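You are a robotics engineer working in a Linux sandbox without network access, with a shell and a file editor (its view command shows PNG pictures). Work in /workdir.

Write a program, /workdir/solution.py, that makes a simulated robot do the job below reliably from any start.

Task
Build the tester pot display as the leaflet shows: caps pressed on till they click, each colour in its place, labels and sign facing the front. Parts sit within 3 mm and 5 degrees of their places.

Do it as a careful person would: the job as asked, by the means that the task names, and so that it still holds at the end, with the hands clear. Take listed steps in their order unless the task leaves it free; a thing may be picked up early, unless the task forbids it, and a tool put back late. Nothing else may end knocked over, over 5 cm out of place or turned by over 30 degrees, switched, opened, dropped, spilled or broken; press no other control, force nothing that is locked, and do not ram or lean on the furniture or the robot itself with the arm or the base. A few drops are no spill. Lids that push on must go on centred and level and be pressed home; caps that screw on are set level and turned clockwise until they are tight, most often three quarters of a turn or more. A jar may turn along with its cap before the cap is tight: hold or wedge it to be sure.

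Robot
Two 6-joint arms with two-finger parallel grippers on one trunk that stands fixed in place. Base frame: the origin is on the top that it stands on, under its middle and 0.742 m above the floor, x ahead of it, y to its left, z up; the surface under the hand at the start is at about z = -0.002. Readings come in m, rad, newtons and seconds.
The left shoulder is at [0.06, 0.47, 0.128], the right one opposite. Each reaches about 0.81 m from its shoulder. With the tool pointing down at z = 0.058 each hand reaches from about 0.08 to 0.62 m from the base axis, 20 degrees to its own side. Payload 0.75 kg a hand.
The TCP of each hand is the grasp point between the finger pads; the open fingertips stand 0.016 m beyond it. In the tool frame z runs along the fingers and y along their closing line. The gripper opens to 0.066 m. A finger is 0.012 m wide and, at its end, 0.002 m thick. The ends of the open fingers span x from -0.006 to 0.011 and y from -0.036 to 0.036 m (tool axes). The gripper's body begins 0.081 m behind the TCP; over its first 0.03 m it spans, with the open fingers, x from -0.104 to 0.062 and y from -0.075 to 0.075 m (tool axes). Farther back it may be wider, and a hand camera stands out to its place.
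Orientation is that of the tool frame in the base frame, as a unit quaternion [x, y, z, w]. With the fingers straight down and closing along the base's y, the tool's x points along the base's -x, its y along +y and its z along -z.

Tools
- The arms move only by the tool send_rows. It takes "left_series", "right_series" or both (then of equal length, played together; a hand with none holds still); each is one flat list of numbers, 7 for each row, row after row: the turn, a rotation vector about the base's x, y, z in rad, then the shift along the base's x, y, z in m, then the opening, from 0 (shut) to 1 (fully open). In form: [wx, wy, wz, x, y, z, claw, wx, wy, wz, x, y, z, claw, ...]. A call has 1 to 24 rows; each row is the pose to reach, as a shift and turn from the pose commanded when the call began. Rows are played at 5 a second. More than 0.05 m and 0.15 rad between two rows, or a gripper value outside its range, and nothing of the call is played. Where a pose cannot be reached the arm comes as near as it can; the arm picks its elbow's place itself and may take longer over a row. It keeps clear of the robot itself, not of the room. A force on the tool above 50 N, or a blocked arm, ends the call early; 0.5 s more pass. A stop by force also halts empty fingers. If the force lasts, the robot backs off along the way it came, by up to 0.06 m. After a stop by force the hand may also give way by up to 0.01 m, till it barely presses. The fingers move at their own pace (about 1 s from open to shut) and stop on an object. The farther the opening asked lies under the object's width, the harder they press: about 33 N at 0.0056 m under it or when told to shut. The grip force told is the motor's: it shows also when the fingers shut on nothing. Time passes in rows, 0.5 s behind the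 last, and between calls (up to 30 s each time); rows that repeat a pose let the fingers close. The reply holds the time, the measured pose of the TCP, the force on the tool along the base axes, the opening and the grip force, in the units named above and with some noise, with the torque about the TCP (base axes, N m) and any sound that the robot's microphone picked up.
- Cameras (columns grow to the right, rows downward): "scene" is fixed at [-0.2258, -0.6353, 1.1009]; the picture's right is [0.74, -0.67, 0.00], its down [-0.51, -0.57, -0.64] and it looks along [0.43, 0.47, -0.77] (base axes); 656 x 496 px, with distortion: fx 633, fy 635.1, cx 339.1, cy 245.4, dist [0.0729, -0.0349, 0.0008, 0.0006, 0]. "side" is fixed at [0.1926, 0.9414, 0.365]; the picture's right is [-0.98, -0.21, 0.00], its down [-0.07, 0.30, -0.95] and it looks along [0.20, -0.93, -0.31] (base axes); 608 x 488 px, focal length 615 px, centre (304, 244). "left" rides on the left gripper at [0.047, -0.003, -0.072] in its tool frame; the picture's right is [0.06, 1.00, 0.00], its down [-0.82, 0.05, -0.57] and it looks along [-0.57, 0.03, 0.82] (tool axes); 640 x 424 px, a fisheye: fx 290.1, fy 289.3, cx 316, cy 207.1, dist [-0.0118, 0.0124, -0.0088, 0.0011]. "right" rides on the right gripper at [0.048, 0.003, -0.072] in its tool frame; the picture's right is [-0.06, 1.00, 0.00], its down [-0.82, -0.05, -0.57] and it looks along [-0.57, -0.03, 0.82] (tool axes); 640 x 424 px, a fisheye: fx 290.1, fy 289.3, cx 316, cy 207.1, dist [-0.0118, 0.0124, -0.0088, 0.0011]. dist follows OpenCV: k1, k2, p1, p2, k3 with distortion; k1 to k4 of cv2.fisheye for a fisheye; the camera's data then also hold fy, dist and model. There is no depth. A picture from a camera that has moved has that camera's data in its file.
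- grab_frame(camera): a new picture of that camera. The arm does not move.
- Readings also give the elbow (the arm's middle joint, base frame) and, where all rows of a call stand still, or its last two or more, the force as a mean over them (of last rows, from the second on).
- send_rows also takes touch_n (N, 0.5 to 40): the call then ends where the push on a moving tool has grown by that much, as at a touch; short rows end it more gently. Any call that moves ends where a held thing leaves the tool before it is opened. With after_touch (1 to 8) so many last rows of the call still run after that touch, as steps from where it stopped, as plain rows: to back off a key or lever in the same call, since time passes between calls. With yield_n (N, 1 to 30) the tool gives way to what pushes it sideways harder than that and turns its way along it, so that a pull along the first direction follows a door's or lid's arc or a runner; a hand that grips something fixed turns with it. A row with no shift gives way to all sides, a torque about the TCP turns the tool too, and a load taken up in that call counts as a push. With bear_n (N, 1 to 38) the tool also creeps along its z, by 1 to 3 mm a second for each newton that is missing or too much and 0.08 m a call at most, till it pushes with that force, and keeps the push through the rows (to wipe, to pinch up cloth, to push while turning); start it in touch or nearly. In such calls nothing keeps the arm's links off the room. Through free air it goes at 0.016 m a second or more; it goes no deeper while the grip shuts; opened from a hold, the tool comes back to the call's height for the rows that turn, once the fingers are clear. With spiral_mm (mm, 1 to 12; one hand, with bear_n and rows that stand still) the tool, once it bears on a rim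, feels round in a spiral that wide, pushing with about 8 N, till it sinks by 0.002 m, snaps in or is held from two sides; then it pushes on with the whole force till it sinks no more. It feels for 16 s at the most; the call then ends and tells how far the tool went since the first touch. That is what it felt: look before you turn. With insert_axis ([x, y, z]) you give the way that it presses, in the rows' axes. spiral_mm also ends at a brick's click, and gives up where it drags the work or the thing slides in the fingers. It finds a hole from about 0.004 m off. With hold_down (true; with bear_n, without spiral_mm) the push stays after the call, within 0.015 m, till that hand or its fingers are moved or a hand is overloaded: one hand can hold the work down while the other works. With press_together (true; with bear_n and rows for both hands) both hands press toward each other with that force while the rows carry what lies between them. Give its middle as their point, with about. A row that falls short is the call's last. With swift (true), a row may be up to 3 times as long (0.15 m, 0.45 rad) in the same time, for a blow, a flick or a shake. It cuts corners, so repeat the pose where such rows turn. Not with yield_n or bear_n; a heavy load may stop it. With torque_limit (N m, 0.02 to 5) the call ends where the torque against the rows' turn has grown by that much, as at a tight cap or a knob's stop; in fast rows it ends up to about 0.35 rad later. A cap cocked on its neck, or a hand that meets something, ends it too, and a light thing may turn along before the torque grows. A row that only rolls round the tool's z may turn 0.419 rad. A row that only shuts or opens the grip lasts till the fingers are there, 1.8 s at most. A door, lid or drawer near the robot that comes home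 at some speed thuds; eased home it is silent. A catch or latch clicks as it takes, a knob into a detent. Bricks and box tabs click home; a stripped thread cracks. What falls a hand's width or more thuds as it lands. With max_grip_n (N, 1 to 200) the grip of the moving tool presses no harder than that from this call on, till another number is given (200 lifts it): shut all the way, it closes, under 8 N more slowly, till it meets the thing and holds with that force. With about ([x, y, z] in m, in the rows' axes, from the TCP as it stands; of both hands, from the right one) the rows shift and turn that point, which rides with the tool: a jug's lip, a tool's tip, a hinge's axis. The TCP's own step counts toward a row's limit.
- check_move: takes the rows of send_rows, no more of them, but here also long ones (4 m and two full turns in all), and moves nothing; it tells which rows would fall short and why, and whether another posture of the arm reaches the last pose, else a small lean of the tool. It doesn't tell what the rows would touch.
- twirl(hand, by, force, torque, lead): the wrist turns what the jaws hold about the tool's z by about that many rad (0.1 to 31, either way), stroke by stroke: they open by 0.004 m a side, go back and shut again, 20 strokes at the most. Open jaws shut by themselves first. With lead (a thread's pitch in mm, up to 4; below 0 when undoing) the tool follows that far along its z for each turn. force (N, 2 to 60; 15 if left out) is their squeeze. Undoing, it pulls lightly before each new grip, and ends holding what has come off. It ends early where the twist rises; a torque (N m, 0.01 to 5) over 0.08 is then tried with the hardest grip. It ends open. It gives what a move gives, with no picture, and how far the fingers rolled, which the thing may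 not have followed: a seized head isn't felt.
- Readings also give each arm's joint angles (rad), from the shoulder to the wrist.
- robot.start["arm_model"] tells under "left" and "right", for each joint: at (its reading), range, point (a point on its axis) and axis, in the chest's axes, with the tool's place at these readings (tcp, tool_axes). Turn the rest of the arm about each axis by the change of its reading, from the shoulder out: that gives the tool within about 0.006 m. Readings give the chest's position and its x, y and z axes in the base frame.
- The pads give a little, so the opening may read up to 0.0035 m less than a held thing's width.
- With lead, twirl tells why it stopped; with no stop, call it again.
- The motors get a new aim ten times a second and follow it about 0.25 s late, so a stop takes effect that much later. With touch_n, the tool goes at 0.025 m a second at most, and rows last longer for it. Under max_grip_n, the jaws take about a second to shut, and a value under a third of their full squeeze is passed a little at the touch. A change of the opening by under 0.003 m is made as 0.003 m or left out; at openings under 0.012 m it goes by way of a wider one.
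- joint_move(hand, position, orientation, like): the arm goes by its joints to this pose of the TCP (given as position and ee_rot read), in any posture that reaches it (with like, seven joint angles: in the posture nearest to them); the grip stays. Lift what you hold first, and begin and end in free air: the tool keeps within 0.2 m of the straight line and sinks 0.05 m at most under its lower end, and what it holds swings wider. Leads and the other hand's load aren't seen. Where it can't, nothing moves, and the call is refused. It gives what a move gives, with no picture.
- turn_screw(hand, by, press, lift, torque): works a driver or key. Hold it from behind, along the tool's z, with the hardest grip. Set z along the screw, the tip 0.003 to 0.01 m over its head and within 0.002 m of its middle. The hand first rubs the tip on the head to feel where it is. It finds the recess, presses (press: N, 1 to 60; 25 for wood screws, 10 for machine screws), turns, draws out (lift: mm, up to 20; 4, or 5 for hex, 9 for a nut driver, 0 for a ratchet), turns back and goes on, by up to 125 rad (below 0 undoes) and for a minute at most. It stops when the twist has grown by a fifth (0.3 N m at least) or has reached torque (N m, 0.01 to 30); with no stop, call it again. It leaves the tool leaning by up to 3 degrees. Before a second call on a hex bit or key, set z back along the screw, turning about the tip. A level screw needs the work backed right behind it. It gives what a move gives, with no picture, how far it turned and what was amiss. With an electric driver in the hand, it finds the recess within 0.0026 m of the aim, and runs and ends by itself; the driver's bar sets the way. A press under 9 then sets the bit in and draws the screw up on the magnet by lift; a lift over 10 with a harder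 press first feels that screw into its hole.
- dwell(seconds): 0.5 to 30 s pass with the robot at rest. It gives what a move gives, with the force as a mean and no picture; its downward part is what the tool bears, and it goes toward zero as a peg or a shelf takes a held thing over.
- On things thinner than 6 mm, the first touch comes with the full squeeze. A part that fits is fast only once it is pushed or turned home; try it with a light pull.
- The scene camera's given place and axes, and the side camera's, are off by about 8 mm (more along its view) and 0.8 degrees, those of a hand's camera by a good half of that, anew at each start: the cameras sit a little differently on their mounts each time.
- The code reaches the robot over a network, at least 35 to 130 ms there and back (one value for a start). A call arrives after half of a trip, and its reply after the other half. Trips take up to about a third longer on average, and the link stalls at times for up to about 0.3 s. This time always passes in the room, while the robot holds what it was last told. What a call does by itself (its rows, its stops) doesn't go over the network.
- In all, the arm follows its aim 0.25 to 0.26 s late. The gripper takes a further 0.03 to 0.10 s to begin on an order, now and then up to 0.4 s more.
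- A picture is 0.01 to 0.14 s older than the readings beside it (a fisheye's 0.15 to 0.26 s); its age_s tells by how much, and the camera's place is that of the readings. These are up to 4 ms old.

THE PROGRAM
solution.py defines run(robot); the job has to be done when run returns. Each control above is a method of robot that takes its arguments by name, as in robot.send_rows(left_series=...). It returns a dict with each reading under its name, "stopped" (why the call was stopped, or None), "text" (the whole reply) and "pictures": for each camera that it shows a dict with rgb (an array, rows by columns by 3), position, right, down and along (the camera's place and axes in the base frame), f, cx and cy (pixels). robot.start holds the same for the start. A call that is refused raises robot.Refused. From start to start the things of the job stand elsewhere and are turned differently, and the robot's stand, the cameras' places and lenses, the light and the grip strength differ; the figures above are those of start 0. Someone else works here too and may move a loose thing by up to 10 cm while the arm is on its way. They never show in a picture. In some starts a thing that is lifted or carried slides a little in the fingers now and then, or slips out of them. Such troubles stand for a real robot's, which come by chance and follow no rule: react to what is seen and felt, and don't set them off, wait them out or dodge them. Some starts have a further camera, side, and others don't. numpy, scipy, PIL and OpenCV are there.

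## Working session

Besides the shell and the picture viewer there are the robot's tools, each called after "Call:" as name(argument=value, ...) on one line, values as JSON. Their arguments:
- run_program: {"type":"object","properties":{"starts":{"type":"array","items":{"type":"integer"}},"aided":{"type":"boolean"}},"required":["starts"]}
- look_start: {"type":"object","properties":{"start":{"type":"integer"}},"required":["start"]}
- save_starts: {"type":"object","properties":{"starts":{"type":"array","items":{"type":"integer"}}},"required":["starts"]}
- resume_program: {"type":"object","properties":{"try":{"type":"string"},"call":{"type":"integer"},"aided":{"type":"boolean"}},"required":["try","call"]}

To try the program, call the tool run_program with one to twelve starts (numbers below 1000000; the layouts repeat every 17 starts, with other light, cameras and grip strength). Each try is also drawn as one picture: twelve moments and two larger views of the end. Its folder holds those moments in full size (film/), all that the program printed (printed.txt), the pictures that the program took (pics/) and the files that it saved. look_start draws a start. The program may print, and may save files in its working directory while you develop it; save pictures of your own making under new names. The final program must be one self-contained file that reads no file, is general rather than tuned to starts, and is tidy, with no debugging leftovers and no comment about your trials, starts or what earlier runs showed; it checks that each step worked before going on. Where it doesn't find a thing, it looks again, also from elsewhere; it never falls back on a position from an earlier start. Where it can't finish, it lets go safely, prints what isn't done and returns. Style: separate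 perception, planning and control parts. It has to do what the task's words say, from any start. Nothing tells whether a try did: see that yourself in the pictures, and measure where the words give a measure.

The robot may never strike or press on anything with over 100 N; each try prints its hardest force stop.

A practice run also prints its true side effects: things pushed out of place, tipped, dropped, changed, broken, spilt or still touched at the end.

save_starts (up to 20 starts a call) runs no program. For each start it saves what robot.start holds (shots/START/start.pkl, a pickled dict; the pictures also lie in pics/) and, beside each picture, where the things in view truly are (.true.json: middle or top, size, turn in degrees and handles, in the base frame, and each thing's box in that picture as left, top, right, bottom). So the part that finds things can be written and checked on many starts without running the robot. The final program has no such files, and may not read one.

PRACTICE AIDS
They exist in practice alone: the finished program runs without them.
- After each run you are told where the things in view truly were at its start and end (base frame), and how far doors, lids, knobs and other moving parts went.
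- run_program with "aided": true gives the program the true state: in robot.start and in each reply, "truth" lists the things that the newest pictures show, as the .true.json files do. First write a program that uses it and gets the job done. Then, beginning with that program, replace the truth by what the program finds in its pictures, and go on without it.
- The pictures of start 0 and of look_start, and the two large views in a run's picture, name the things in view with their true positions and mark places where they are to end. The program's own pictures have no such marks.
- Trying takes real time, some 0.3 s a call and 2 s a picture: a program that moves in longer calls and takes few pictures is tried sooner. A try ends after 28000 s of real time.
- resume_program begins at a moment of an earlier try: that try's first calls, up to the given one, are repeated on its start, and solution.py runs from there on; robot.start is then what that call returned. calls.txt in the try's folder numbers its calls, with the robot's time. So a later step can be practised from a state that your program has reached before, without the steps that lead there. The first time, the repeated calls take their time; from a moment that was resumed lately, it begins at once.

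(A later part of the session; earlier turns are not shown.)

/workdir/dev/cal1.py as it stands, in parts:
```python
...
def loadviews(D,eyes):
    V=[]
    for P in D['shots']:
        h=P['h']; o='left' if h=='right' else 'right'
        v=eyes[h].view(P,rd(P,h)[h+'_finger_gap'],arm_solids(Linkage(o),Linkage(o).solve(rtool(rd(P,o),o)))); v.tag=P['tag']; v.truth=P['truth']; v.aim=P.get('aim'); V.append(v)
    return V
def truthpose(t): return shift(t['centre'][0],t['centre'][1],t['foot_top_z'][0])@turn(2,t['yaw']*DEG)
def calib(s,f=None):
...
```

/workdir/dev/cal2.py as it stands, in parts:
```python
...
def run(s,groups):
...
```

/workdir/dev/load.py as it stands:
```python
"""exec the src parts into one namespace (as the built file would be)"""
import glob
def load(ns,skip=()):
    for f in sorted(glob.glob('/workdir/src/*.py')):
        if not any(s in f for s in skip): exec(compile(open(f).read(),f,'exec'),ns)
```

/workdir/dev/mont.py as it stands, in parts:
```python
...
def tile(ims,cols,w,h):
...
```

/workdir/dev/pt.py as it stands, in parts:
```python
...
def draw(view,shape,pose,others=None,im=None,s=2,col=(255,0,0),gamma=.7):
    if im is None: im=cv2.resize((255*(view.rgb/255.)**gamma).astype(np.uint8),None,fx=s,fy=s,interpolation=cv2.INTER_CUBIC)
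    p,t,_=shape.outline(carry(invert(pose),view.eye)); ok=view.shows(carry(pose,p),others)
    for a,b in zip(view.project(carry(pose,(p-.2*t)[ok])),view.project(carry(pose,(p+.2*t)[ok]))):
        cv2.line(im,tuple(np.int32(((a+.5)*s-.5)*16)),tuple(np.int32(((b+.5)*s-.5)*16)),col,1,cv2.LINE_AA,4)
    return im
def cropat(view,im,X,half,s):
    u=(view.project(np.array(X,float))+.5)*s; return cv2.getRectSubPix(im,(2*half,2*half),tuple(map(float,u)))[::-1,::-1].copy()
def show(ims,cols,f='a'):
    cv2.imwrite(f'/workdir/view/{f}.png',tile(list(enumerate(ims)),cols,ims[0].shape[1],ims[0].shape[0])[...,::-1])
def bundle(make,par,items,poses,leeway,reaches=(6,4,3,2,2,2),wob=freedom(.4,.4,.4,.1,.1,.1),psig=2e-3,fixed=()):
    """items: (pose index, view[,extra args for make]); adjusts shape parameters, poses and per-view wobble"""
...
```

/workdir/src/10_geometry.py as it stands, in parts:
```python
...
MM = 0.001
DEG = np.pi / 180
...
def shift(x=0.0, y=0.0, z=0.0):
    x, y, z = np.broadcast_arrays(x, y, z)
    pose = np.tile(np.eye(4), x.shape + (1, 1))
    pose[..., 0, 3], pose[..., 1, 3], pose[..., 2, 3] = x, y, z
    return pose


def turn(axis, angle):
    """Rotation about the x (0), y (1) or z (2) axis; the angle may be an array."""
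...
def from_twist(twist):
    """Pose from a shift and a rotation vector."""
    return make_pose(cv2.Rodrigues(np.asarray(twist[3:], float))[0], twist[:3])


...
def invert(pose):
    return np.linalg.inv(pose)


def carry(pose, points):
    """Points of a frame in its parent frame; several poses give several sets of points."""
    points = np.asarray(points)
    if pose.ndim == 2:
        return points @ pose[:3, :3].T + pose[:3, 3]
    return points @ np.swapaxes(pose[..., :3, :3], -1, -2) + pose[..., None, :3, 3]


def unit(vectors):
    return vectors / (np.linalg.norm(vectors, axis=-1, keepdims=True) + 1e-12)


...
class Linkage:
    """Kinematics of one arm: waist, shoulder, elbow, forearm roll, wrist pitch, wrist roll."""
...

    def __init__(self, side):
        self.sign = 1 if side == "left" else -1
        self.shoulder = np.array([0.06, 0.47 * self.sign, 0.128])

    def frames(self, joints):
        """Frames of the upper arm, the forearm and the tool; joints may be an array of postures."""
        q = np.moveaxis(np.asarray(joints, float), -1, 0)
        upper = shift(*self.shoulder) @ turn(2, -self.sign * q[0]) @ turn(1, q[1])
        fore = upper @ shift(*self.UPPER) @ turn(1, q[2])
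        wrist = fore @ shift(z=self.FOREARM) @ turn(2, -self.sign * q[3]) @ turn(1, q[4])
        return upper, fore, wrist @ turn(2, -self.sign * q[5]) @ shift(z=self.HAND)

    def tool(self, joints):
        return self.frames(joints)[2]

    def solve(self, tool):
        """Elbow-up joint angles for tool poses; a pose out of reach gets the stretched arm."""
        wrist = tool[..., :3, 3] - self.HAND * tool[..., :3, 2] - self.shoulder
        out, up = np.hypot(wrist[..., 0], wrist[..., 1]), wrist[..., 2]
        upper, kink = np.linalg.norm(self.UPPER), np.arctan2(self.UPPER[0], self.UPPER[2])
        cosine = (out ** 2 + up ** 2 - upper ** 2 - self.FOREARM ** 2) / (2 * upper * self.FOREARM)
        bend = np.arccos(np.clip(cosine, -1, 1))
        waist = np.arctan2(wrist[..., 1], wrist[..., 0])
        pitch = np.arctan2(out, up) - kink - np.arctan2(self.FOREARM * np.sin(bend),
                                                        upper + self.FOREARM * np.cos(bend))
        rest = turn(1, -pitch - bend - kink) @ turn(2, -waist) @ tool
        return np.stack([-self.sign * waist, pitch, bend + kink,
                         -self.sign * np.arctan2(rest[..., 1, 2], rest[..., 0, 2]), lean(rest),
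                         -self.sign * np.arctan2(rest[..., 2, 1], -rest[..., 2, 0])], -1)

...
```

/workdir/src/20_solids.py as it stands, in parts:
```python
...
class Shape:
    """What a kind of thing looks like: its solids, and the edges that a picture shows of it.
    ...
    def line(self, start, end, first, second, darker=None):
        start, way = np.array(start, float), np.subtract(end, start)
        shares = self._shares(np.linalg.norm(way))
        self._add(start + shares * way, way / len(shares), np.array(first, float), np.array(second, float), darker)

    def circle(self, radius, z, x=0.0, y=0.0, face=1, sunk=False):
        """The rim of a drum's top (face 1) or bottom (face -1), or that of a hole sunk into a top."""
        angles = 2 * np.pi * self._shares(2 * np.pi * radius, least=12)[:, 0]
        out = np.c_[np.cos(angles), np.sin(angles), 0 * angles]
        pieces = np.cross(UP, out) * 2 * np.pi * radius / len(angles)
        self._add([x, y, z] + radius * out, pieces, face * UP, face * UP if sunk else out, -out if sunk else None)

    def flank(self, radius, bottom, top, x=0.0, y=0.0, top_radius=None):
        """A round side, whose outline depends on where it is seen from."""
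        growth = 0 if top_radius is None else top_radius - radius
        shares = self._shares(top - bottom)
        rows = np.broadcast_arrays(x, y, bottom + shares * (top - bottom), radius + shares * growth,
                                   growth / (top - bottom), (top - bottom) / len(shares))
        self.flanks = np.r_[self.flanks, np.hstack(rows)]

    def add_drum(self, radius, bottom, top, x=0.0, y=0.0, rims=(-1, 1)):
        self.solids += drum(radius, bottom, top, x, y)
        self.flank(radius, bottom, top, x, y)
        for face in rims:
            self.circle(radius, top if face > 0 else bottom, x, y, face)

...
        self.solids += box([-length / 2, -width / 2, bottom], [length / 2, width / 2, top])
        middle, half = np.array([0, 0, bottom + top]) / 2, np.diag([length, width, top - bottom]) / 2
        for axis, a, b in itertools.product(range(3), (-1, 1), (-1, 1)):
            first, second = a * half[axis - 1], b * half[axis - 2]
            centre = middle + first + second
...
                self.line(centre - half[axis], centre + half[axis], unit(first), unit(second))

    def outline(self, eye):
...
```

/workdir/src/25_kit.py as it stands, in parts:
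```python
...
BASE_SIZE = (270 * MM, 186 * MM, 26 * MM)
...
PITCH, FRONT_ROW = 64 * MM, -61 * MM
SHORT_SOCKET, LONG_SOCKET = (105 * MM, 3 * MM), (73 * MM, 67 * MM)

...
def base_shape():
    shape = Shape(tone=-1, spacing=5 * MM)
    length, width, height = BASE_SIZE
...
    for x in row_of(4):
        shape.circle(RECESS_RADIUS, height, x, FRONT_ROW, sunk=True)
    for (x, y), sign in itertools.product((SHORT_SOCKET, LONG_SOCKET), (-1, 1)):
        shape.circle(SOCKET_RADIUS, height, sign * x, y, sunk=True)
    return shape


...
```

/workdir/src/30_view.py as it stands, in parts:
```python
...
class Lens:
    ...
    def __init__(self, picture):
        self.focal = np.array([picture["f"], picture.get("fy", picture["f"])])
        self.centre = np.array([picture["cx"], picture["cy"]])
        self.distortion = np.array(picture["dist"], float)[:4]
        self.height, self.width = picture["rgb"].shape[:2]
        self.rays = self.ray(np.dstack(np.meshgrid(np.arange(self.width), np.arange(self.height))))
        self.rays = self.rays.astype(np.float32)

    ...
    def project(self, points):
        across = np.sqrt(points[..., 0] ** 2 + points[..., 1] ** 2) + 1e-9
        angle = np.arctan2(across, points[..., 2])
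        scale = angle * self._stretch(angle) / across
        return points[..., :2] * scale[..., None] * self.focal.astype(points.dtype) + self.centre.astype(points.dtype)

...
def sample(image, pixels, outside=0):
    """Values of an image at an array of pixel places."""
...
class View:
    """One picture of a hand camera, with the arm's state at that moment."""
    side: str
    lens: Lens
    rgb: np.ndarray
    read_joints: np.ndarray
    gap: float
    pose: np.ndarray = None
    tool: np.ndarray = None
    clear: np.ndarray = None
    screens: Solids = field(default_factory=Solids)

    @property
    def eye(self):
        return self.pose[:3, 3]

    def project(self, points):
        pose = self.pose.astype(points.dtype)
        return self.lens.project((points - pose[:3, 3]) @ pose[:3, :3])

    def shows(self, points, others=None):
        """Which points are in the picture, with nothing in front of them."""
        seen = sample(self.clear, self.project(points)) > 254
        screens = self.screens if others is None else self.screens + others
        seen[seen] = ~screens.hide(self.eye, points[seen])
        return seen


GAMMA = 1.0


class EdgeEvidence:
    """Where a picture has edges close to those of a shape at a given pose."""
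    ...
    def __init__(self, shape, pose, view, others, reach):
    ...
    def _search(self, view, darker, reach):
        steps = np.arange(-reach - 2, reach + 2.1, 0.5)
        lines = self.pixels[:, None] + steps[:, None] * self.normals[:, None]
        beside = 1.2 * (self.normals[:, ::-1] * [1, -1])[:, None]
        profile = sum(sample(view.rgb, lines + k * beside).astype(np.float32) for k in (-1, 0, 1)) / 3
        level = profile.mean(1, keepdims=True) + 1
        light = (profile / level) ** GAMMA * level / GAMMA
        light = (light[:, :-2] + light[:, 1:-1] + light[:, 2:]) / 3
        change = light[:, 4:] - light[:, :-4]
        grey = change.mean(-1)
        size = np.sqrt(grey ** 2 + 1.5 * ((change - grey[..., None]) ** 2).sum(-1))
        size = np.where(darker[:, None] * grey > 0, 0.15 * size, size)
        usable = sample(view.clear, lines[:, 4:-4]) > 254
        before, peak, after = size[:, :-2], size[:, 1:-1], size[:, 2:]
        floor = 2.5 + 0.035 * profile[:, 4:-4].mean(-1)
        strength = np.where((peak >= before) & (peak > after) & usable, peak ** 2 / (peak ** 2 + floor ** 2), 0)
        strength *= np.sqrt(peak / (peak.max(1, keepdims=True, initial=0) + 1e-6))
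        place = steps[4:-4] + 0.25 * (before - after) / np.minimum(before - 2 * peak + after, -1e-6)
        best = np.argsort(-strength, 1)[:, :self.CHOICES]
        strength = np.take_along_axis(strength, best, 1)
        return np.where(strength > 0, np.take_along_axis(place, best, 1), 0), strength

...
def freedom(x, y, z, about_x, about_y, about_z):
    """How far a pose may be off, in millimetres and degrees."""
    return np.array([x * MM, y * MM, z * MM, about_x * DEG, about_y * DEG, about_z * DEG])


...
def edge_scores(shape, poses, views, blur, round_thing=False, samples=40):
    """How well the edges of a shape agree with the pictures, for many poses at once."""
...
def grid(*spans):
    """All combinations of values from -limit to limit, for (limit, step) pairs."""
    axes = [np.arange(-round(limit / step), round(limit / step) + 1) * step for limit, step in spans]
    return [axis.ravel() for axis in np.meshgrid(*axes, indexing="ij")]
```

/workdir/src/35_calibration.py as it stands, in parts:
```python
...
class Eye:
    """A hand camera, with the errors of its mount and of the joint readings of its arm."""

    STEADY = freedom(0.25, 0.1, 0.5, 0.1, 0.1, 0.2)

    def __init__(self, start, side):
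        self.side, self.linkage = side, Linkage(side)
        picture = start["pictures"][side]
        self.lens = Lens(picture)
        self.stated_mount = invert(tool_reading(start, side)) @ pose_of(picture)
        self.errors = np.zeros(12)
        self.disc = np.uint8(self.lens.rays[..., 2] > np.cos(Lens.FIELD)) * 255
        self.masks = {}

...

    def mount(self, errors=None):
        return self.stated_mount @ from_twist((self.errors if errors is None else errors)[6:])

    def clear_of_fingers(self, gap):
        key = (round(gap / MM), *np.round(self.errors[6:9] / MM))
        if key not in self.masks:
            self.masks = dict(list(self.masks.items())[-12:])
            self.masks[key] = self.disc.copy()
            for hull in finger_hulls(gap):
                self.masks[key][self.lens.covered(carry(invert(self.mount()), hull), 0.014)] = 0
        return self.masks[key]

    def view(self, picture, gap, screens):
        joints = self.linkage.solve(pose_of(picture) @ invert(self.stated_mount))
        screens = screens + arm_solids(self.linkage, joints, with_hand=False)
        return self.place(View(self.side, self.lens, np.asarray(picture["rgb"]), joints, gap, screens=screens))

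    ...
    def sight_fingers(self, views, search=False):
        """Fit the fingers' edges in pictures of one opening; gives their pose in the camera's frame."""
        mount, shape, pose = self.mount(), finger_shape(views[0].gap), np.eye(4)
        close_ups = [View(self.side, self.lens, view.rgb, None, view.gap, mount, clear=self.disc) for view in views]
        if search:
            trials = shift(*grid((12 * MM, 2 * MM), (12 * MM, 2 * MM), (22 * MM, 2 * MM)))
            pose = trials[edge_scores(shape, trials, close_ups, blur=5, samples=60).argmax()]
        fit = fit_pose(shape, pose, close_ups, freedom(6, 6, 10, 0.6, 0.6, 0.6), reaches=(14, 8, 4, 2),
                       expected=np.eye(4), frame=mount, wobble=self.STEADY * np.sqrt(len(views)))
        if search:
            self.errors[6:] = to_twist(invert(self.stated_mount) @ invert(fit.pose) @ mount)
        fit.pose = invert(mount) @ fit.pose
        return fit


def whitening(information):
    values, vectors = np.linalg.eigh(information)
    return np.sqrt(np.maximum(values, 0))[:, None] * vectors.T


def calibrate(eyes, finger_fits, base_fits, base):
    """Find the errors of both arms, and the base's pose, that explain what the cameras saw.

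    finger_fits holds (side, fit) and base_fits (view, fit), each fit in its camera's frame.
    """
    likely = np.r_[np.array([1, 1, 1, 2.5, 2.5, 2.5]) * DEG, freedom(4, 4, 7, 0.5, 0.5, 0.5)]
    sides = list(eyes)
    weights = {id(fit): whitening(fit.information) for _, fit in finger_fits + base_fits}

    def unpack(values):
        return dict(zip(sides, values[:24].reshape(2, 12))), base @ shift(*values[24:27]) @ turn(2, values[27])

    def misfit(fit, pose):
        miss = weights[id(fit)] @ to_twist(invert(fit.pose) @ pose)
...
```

View /workdir/view/a.png

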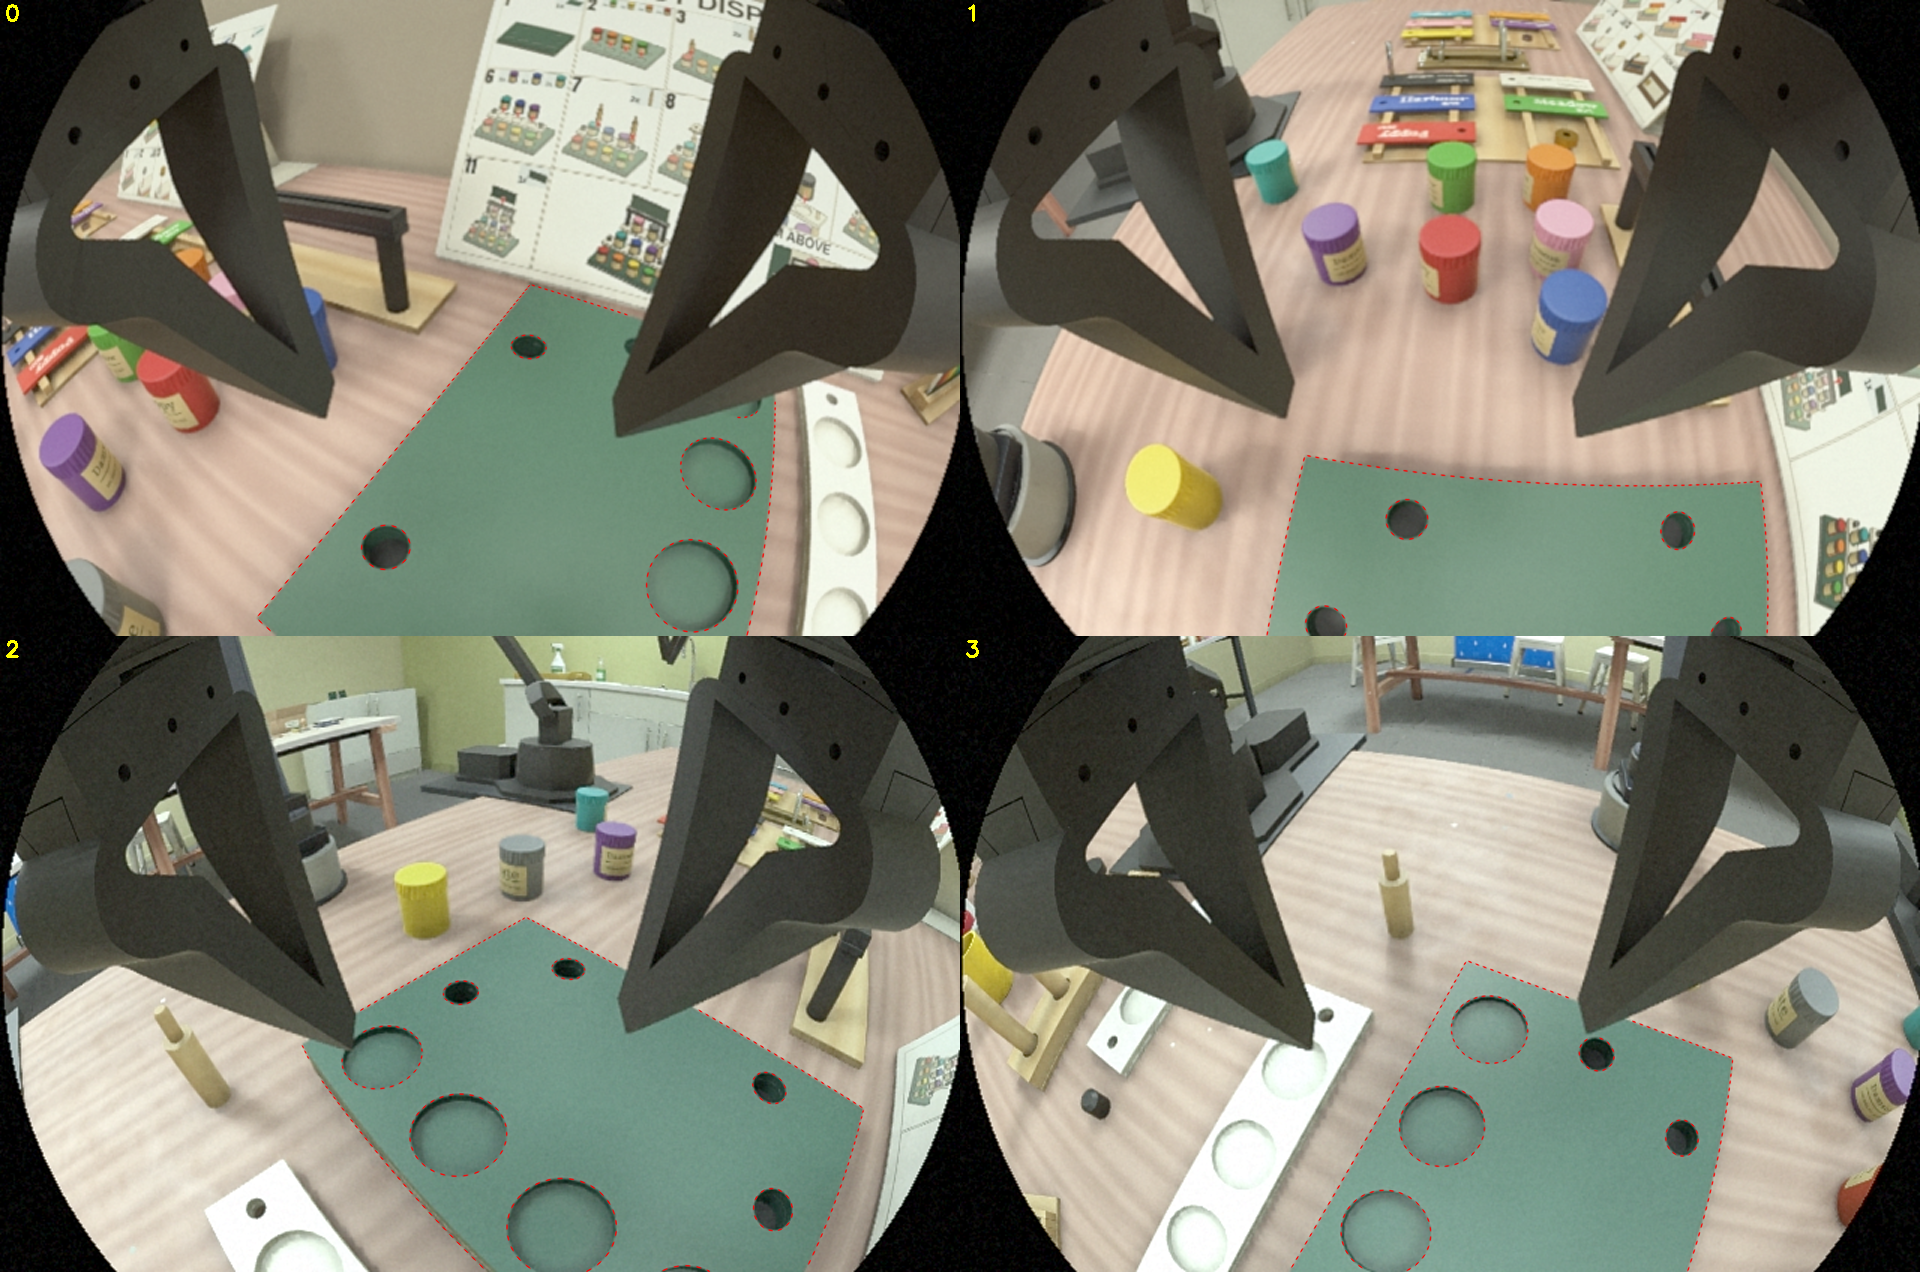

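```bash
cd /workdir && python - <<'EOF'
s=open('src/25_kit.py').read()
s=s.replace("RECESS_RADIUS, SOCKET_RADIUS = 22 * MM, 10 * MM","RECESS_RADIUS, SOCKET_RADIUS = 22.1 * MM, 10.35 * MM")
s=s.replace("64 * MM, -63.7 * MM","64 * MM, -61 * MM").replace("(105.4 * MM, 0.4 * MM), (73.5 * MM, 64.6 * MM)","(105 * MM, 3 * MM), (73 * MM, 67 * MM)")
s=s.replace("    shape.add_box(length, width, 0, height)\n","    shape.add_box(length, width, 0, height, foot=False)\n")
open('src/25_kit.py','w').write(s)
s=open('src/20_solids.py').read()
s=s.replace("def add_box(self, length, width, bottom, top):","def add_box(self, length, width, bottom, top, foot=True):")
s=s.replace("""            self.line(centre - half[axis], centre + half[axis], unit(first), unit(second))
""","""            if foot or centre[2] >= middle[2]:
                self.line(centre - half[axis], centre + half[axis], unit(first), unit(second))
""")
open('src/20_solids.py','w').write(s)
EOF
cd dev && export OMP_NUM_THREADS=1 OPENBLAS_NUM_THREADS=1 && (python cal1.py 1 4 5 6 7 8 9 10 16 > /tmp/a.txt & python cal1.py 1 0 1 2 3 11 12 13 14 15 > /tmp/b.txt; wait; cat /tmp/a.txt /tmp/b.txt | cut -c1-66)
(python cal2.py none comp back gain len > /tmp/a.txt & python cal2.py sh tilt skew sin,cos play > /tmp/b.txt; wait; cat /tmp/a.txt /tmp/b.txt)
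```

```text
4 21 res med 1.2 max 2.6 vs truth [] [-3.32 -1.07  0.63] -0.3 L [-
5 26 res med 2.9 max 5.1 vs truth [] [ 5.56  1.   -0.69] 0.5 L [-2
6 24 res med 1.2 max 3.2 vs truth [] [-1.85 -0.1  -0.75] -0.2 L [-
7 18 res med 1.5 max 2.3 vs truth [] [6.69 1.3  0.74] 0.5 L [-0.21
8 23 res med 1.3 max 2.3 vs truth [] [-0.68  1.75 -0.71] -0.1 L [-
9 23 res med 1.5 max 2.5 vs truth [] [ 3.44  0.26 -0.16] -0.7 L [-
10 23 res med 1.6 max 4.6 vs truth [] [-6.89 -1.81 -0.08] 0.2 L [-
16 25 res med 1.5 max 3.5 vs truth [] [ 2.69 -0.7   0.02] -0.9 L [
0 27 res med 2.3 max 4.0 vs truth [] [0.83 1.13 1.12] -0.2 L [ 0.3
1 21 res med 1.8 max 2.3 vs truth [] [ 4.42 -1.67  0.63] 0.0 L [ 0
2 26 res med 1.7 max 3.2 vs truth [] [-4.17 -1.68  1.17] 0.2 L [-0
3 23 res med 1.4 max 2.3 vs truth [] [ 1.27 -1.87 -0.06] -0.9 L [ 
11 23 res med 1.9 max 4.5 vs truth [] [12.13 -0.33  0.63] -0.2 L [
12 24 res med 1.4 max 4.9 vs truth [] [ 3.27 -0.76 -0.69] 0.2 L [ 
13 23 res med 1.3 max 4.0 vs truth [] [-5.46  1.33 -0.38] 0.5 L [-
14 24 res med 1.9 max 3.2 vs truth [] [-0.9   0.92 -0.33] -0.2 L [
15 24 res med 1.7 max 2.9 vs truth [] [-3.72 -3.82  0.8 ] -0.3 L [
[] [2.55 1.74 1.44 3.18] [ 0.94  1.15  1.04 -4.16 -1.69  1.14  1.25 -1.87 -0.06  5.42  0.87 -0.75]
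['comp'] [2.46 1.69 1.57 1.95] [ 1.    1.01  0.76 -4.73 -1.3   1.27  1.19 -1.62 -0.09  2.22  0.5   0.93]
['back'] [2.52 1.71 1.46 3.08] [ 0.86  1.4   0.93 -4.33 -1.67  1.15  1.35 -1.87 -0.15  4.64  0.78 -0.62]
['gain'] [2.32 1.56 1.1  1.67] [ 1.05  1.3   0.28 -5.36 -2.28  1.22  2.07 -1.62  0.44  0.68  0.13  1.01]
['len'] [2.58 1.6  1.47 2.17] [ 1.07  0.72  0.88 -5.12 -0.57  1.58  1.24 -1.94  0.14  1.79  0.48  1.2 ]
['sh'] [2.43 1.7  1.44 1.44] [ 0.52  1.34  0.97 -5.05 -1.74  1.04  2.   -1.82 -0.05  2.05  0.7  -1.08]
['tilt'] [1.13 1.13 1.14 3.33] [ 0.72  1.74 -0.1  -4.24 -2.19  0.97  1.46 -1.75  0.18  5.23  0.82 -0.87]
['skew'] [2.14 1.51 1.28 2.91] [ 1.05  1.14  0.87 -3.93 -1.75  1.15  1.14 -1.83  0.06  5.64  0.93 -1.04]
['sin', 'cos'] [2.08 1.44 1.01 1.56] [ 0.14  0.86  0.41 -5.97 -1.83  1.34  2.14 -1.43  1.05  1.07  0.03  0.13]
['play'] [2.34 1.73 1.36 2.81] [ 0.84  1.12  1.13 -4.3  -1.46  1.33  1.54 -1.82  0.05  5.59  0.83 -1.05]
```

```bash
cd /workdir/dev && export OMP_NUM_THREADS=1 OPENBLAS_NUM_THREADS=1 && cat > cal3.py <<'EOF'
from cal2 import *
for s in map(int,sys.argv[2:]):
    r,b,e=run(s,sys.argv[1].split(','))
    print(s,'%.2f'%r,b,*[f"| {np.round(e[h]['sh']*1000,1)} {np.degrees(e[h]['tilt'])}"+''.join(f' {k}{np.degrees(e[h][k])}' for k in sys.argv[1].split(',')[2:]) for h in e])
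EOF
(python cal3.py sh,tilt 0 2 3 5 7 10 11 13 > /tmp/a.txt; python cal3.py sh,tilt,play 0 2 3 5 >> /tmp/a.txt) & (python cal3.py sh,tilt,comp 0 2 3 5 > /tmp/b.txt; python cal3.py sh,tilt,gain 0 2 3 5 >> /tmp/b.txt); wait; cat /tmp/a.txt /tmp/b.txt
```

```text
0 1.11 [ 0.41  1.93 -0.15] | [-0.4  0.3 -0.1] [0.22 0.64] | [ 0.4 -0.3  0.1] [0.02 0.56]
2 0.97 [-5.05 -2.15  0.96] | [ 0.1  0.9 -0.4] [-0.36  0.28] | [-0.1 -0.9  0.4] [-0.03  0.28]
3 0.90 [ 2.2  -1.71  0.15] | [-0.4 -0.7  0.5] [-0.14 -0.31] | [ 0.4  0.7 -0.5] [ 0.18 -0.31]
5 1.17 [ 1.86  0.67 -1.03] | [ 0.4  3.8 -0.3] [-0.51 -0.04] | [-0.4 -3.8  0.3] [ 0.29 -0.22]
7 0.99 [6.35 1.58 0.93] | [-0.1 -0.1  0.5] [0.12 0.37] | [ 0.1  0.1 -0.5] [ 0.03 -0.16]
10 1.25 [-7.7  -2.52 -0.27] | [0.4 1.2 0.4] [-0.42  0.05] | [-0.4 -1.2 -0.4] [-0.05  0.16]
11 1.24 [ 9.8  -0.23 -0.1 ] | [-0.2  2.9  0.3] [-0.32  0.43] | [ 0.2 -2.9 -0.3] [ 0.13 -0.04]
13 1.21 [-5.61  1.42 -0.39] | [-0.   0.3  0.3] [ 0.1  -0.03] | [ 0.  -0.3 -0.3] [ 0.07 -0.09]
0 1.01 [ 0.48  1.97 -0.18] | [-0.4  0.3 -0.1] [0.24 0.65] play[ 0.02 -0.    0.    0.03  0.01  0.03] | [ 0.4 -0.3  0.1] [-0.01  0.57] play[ 0.   -0.06  0.02  0.01  0.01 -0.03]
2 0.92 [-4.91 -2.07  0.89] | [ 0.1  0.8 -0.4] [-0.29  0.36] play[-0.01 -0.    0.01 -0.03 -0.    0.02] | [-0.1 -0.8  0.4] [-0.03  0.28] play[-0.01 -0.01  0.01 -0.01  0.01  0.02]
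3 0.75 [ 2.33 -1.8   0.19] | [-0.4 -0.8  0.5] [-0.12 -0.29] play[-0.01  0.06 -0.01 -0.02 -0.02 -0.01] | [ 0.4  0.8 -0.5] [ 0.12 -0.23] play[-0.02 -0.01 -0.01 -0.02 -0.    0.01]
5 1.06 [ 2.04  0.56 -1.19] | [ 0.4  3.8 -0.3] [-0.54 -0.02] play[-0.01  0.04  0.01 -0.01 -0.01  0.  ] | [-0.4 -3.8  0.3] [ 0.29 -0.2 ] play[-0.    0.   -0.    0.    0.02  0.02]
0 0.96 [ 0.37  2.17 -0.34] | [-0.4  0.5 -0.3] [0.21 0.63] comp[ 0.   -0.    0.02  0.09 -0.02 -0.  ] | [ 0.4 -0.5  0.3] [-0.03  0.54] comp[-0.   -0.    0.25 -0.16  0.18 -0.  ]
2 0.98 [-5.19 -1.81  1.24] | [ 0.2  0.7 -0.8] [-0.35  0.31] comp[-0.    0.02 -0.04  0.08  0.08 -0.  ] | [-0.2 -0.7  0.8] [-0.02  0.27] comp[ 0.    0.    0.09  0.18  0.05 -0.  ]
3 0.83 [ 1.73 -2.17  0.66] | [-0.4 -1.4  0.6] [-0.12 -0.27] comp[ 0.    0.01 -0.09  0.03  0.1  -0.  ] | [ 0.4  1.4 -0.6] [ 0.04 -0.21] comp[-0.    0.03  0.06  0.23  0.04 -0.  ]
5 1.11 [ 1.76  0.54 -0.93] | [ 0.4  3.6 -0.2] [-0.51 -0.02] comp[ 0.    0.01 -0.11  0.14  0.24  0.  ] | [-0.4 -3.6  0.2] [ 0.26 -0.19] comp[ 0.    0.01  0.04  0.22  0.15 -0.  ]
0 0.96 [ 0.53  1.86 -0.08] | [-0.4  0.2  0.2] [0.22 0.64] gain[-0.01 -0.02 -0.01 -0.03 -0.01  0.01] | [ 0.4 -0.2 -0.2] [-0.05  0.59] gain[ 0.02 -0.06 -0.14  0.1  -0.18 -0.01]
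2 0.97 [-5.32 -1.97  1.22] | [ 0.1  0.6 -0.7] [-0.28  0.35] gain[-0.05  0.04 -0.02 -0.05 -0.03  0.  ] | [-0.1 -0.6  0.7] [-0.02  0.27] gain[ 0.04  0.03  0.01 -0.03  0.02  0.01]
3 0.72 [ 1.78 -2.2   0.91] | [-0.4 -1.4  0.5] [-0.02 -0.2 ] gain[-0.1  -0.   -0.08 -0.05 -0.13 -0.02] | [ 0.4  1.4 -0.5] [-0.   -0.17] gain[-0.04  0.08 -0.09 -0.13 -0.11 -0.  ]
5 1.12 [ 1.79 -0.   -0.81] | [0.3 3.5 0. ] [-0.45  0.02] gain[-0.07  0.01  0.01 -0.11 -0.08  0.01] | [-0.3 -3.5 -0. ] [ 0.27 -0.2 ] gain[ 0.07  0.09 -0.04 -0.12 -0.09  0.  ]
```

```bash
cd /workdir && python - <<'EOF'
s=open('src/10_geometry.py').read()
s=s.replace('''    def __init__(self, side):
        self.sign = 1 if side == "left" else -1
        self.shoulder = np.array([0.06, 0.47 * self.sign, 0.128])
''','''    def __init__(self, side, stand_error=np.zeros(5)):
        self.sign = 1 if side == "left" else -1
        self.root = shift(0.06, 0.47 * self.sign, 0.128) @ from_twist(np.r_[stand_error, 0])
        self.shoulder = self.root[:3, 3]
''')
s=s.replace("upper = shift(*self.shoulder) @ turn(2","upper = self.root @ turn(2")
s=s.replace('''        wrist = tool[..., :3, 3] - self.HAND * tool[..., :3, 2] - self.shoulder
''','''        tool = invert(self.root) @ tool
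        wrist = tool[..., :3, 3] - self.HAND * tool[..., :3, 2]
''')
open('src/10_geometry.py','w').write(s)
s=open('src/35_calibration.py').read()
s=s.replace('''    """A hand camera, with the errors of its mount and of the joint readings of its arm."""

    STEADY = freedom(0.25, 0.1, 0.5, 0.1, 0.1, 0.2)
''','''    """A hand camera, with the errors of its arm: joint readings (6), camera mount (6), stand (5)."""

    STEADY = freedom(0.25, 0.1, 0.5, 0.1, 0.1, 0.2)
    LIKELY_ERRORS = np.r_[np.array([1, 1, 1, 2.5, 2.5, 2.5]) * DEG, freedom(4, 4, 7, 0.5, 0.5, 0.5),
                          freedom(4, 4, 2, 0.5, 0.5, 0)[:5]]
''')
s=s.replace("self.side, self.linkage = side, Linkage(side)","self.side, self.stated_linkage = side, Linkage(side)")
s=s.replace("self.errors = np.zeros(12)","self.errors = np.zeros(17)")
s=s.replace('''    def mount(self, errors=None):
        return self.stated_mount @ from_twist((self.errors if errors is None else errors)[6:])
''','''    @property
    def mount(self):
        return self.stated_mount @ from_twist(self.errors[6:12])

    @property
    def linkage(self):
        return Linkage(self.side, self.errors[12:])
''').replace("self.mount()","self.mount").replace("self.errors[6:] = to_twist","self.errors[6:12] = to_twist")
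s=s.replace("joints = self.linkage.solve(pose_of","joints = self.stated_linkage.solve(pose_of")
i=s.index("    likely = np.r_")
s=s[:i]+'''    sightings = finger_fits + [(view.side, fit) for view, fit in base_fits]
    weights = np.array([whitening(fit.information) for _, fit in sightings])
    seen = invert(np.array([fit.pose for _, fit in sightings]))
    sides = np.array([side for side, _ in sightings])
    joints = np.array([view.read_joints for view, _ in base_fits])
    count = len(finger_fits)

    def residuals(values):
        expected = np.zeros_like(seen)
        for eye, errors in zip(eyes.values(), values[4:].reshape(2, -1)):
            eye.errors = errors.copy()
            in_tool = invert(eye.linkage.tool(joints + eye.offsets)) @ base @ shift(*values[:3]) @ turn(2, values[3])
            mine = sides == eye.side
            expected[mine] = invert(eye.mount) @ np.r_[np.tile(np.eye(4), (count, 1, 1)), in_tool][mine]
        miss = seen @ expected
        miss = np.einsum("nij,nj->ni", weights, np.c_[miss[:, :3, 3], Rotation.from_matrix(miss[:, :3, :3]).as_rotvec()])
        miss /= (1 + (miss ** 2).sum(1, keepdims=True) / 16) ** 0.3
        return np.r_[miss.ravel(), values[4:] / np.tile(Eye.LIKELY_ERRORS, 2)]

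    guess = np.concatenate([np.zeros(4)] + [eye.errors for eye in eyes.values()])
    values = least_squares(residuals, guess, x_scale=0.01, max_nfev=15).x
    misses = np.linalg.norm(residuals(values)[:6 * len(sightings)].reshape(-1, 6), axis=1)
    return base @ shift(*values[:3]) @ turn(2, values[3]), misses[count:]
'''
open('src/35_calibration.py','w').write(s)
s=open('src/30_view.py').read()
s=s.replace("""        level = profile.mean(1, keepdims=True) + 1
        light = (profile / level) ** GAMMA * level / GAMMA
        light = (light[:, :-2] + light[:, 1:-1] + light[:, 2:]) / 3
        change = light[:, 4:] - light[:, :-4]
""","""        profile = (profile[:, :-2] + profile[:, 1:-1] + profile[:, 2:]) / 3
        change = profile[:, 4:] - profile[:, :-4]
""").replace("profile[:, 4:-4].mean(-1)","profile[:, 3:-3].mean(-1)").replace("GAMMA = 1.0\n\n\n","")
open('src/30_view.py','w').write(s)
EOF
cd dev && export OMP_NUM_THREADS=1 OPENBLAS_NUM_THREADS=1 && (python cal1.py 1 4 5 6 7 8 9 10 16 > /tmp/a.txt & python cal1.py 1 0 1 2 3 11 12 13 14 15 > /tmp/b.txt; wait; cat /tmp/a.txt /tmp/b.txt | cut -c1-26 | paste - - -)
cat >> cal1.py <<'EOF'
def ready(s,f=None):
    c=pickle.load(open(f'/workdir/data/cal{s}.pkl','rb')); D=pickle.load(open(f or f'/workdir/data/survey{s}.pkl','rb'))
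    eyes={h:Eye(D['start'],h) for h in('left','right')}
    for h in eyes: eyes[h].errors=c['err'][h]
    return D,eyes,loadviews(D,eyes),c['B'],c['T']
def thing(D,name,B,T,k=0): return B@invert(T)@truthpose([t for t in D['start']['truth'] if name in t['name']][k])
EOF
cat > dim2.py <<'EOF'
from cal1 import *
D0,_,V0,B,T=ready(0); D,eyes,V,_,_=ready(0,'/workdir/runs/008_start0/data.pkl')
def pot(p):
    s=Shape(spacing=2*MM); s.add_drum(p['rb'],0,p['zc'],rims=()); s.circle(p['rf'],p['zf'],face=-1); s.add_drum(p['rc'],p['zc'],.051,rims=()); s.circle(p['rt'],.052); return s
par=dict(rb=.0195,rc=.0205,zc=.038,rf=.0195,zf=0.,rt=.0205)
P=thing(D0,'yellow',B,T); VV=[v for v in V if v.tag=='pot']
x,y=grid((15*MM,MM),(15*MM,MM)); C=P@shift(x,y); P=C[edge_scores(pot(par),C,VV,2,True).argmax()]
p,PS,_=bundle(pot,par,[(0,v) for v in VV],[P],freedom(5,5,1,.3,.3,.1),reaches=(8,5,3,2,2),fixed=('zc',))
ims=[cropat(v,draw(v,pot(p),Q,s=4,gamma=1),carry(Q,[0,0,.026]),320,4) for v,Q in zip(VV,PS)][1:]
a=np.linspace(-np.pi,np.pi,640)[None]-np.pi/2; z=np.linspace(.055,-.003,320)[:,None]
un=[sample(VV[i].rgb,VV[i].project(carry(PS[i],np.stack(np.broadcast_arrays(p['rb']*np.cos(a),p['rb']*np.sin(a),z),-1)))) for i in(2,3)]
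ims.append(np.vstack(un))
def post(p):
    s=Shape(spacing=2*MM); s.add_drum(p['r'],0,p['zs'],rims=()); s.circle(p['rf'],p['zf'],face=-1); s.circle(p['rs'],p['zs']);  s.add_drum(p['rp'],p['zs'],.073,rims=()); s.flank(p['rp'],.073,.077,top_radius=p['rt']); s.circle(p['rt'],.077); return s
par=dict(r=.01,rf=.01,zf=0,zs=.055,rs=.01,rp=.0045,rt=.0025)
P=thing(D0,'short post',B,T,1); VV=[v for v in V if v.tag=='post']
C=P@shift(x,y); P=C[edge_scores(post(par),C,VV,2,True).argmax()]
p,PS,_=bundle(post,par,[(0,v) for v in VV],[P],freedom(5,5,1,.3,.3,.1),reaches=(8,5,3,2,2))
ims+=[cropat(v,draw(v,post(p),Q,s=4,gamma=1),carry(Q,[0,0,.04]),320,4) for v,Q in zip(VV,PS)][1:]
show(ims,3)
EOF
python dim2.py
```

```text
4 21 res med 1.0 max 1.8 v	5 26 res med 1.0 max 3.8 v	6 24 res med 1.1 max 1.7 v
7 18 res med 1.0 max 2.3 v	8 24 res med 0.9 max 1.7 v	9 23 res med 0.8 max 1.0 v
10 23 res med 1.0 max 3.9 	16 25 res med 1.1 max 1.7 	0 27 res med 1.1 max 1.8 v
1 21 res med 1.1 max 1.7 v	2 26 res med 0.9 max 1.9 v	3 23 res med 0.9 max 1.5 v
11 23 res med 1.1 max 2.8 	12 24 res med 1.0 max 3.0 	13 23 res med 1.1 max 3.7 
14 24 res med 0.9 max 1.6 	15 24 res med 1.0 max 2.3 	
rb=20.43(0.08) rc=21.02(0.09) rf=20.33(0.14) zf=2.22(0.25) rt=20.63(0.09) med 0.19
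r=9.93(0.07) rf=10.26(0.28) zf=1.91(0.55) zs=55.70(0.18) rs=10.08(0.10) rp=5.02(0.06) rt=3.61(0.11) med 0.19
```

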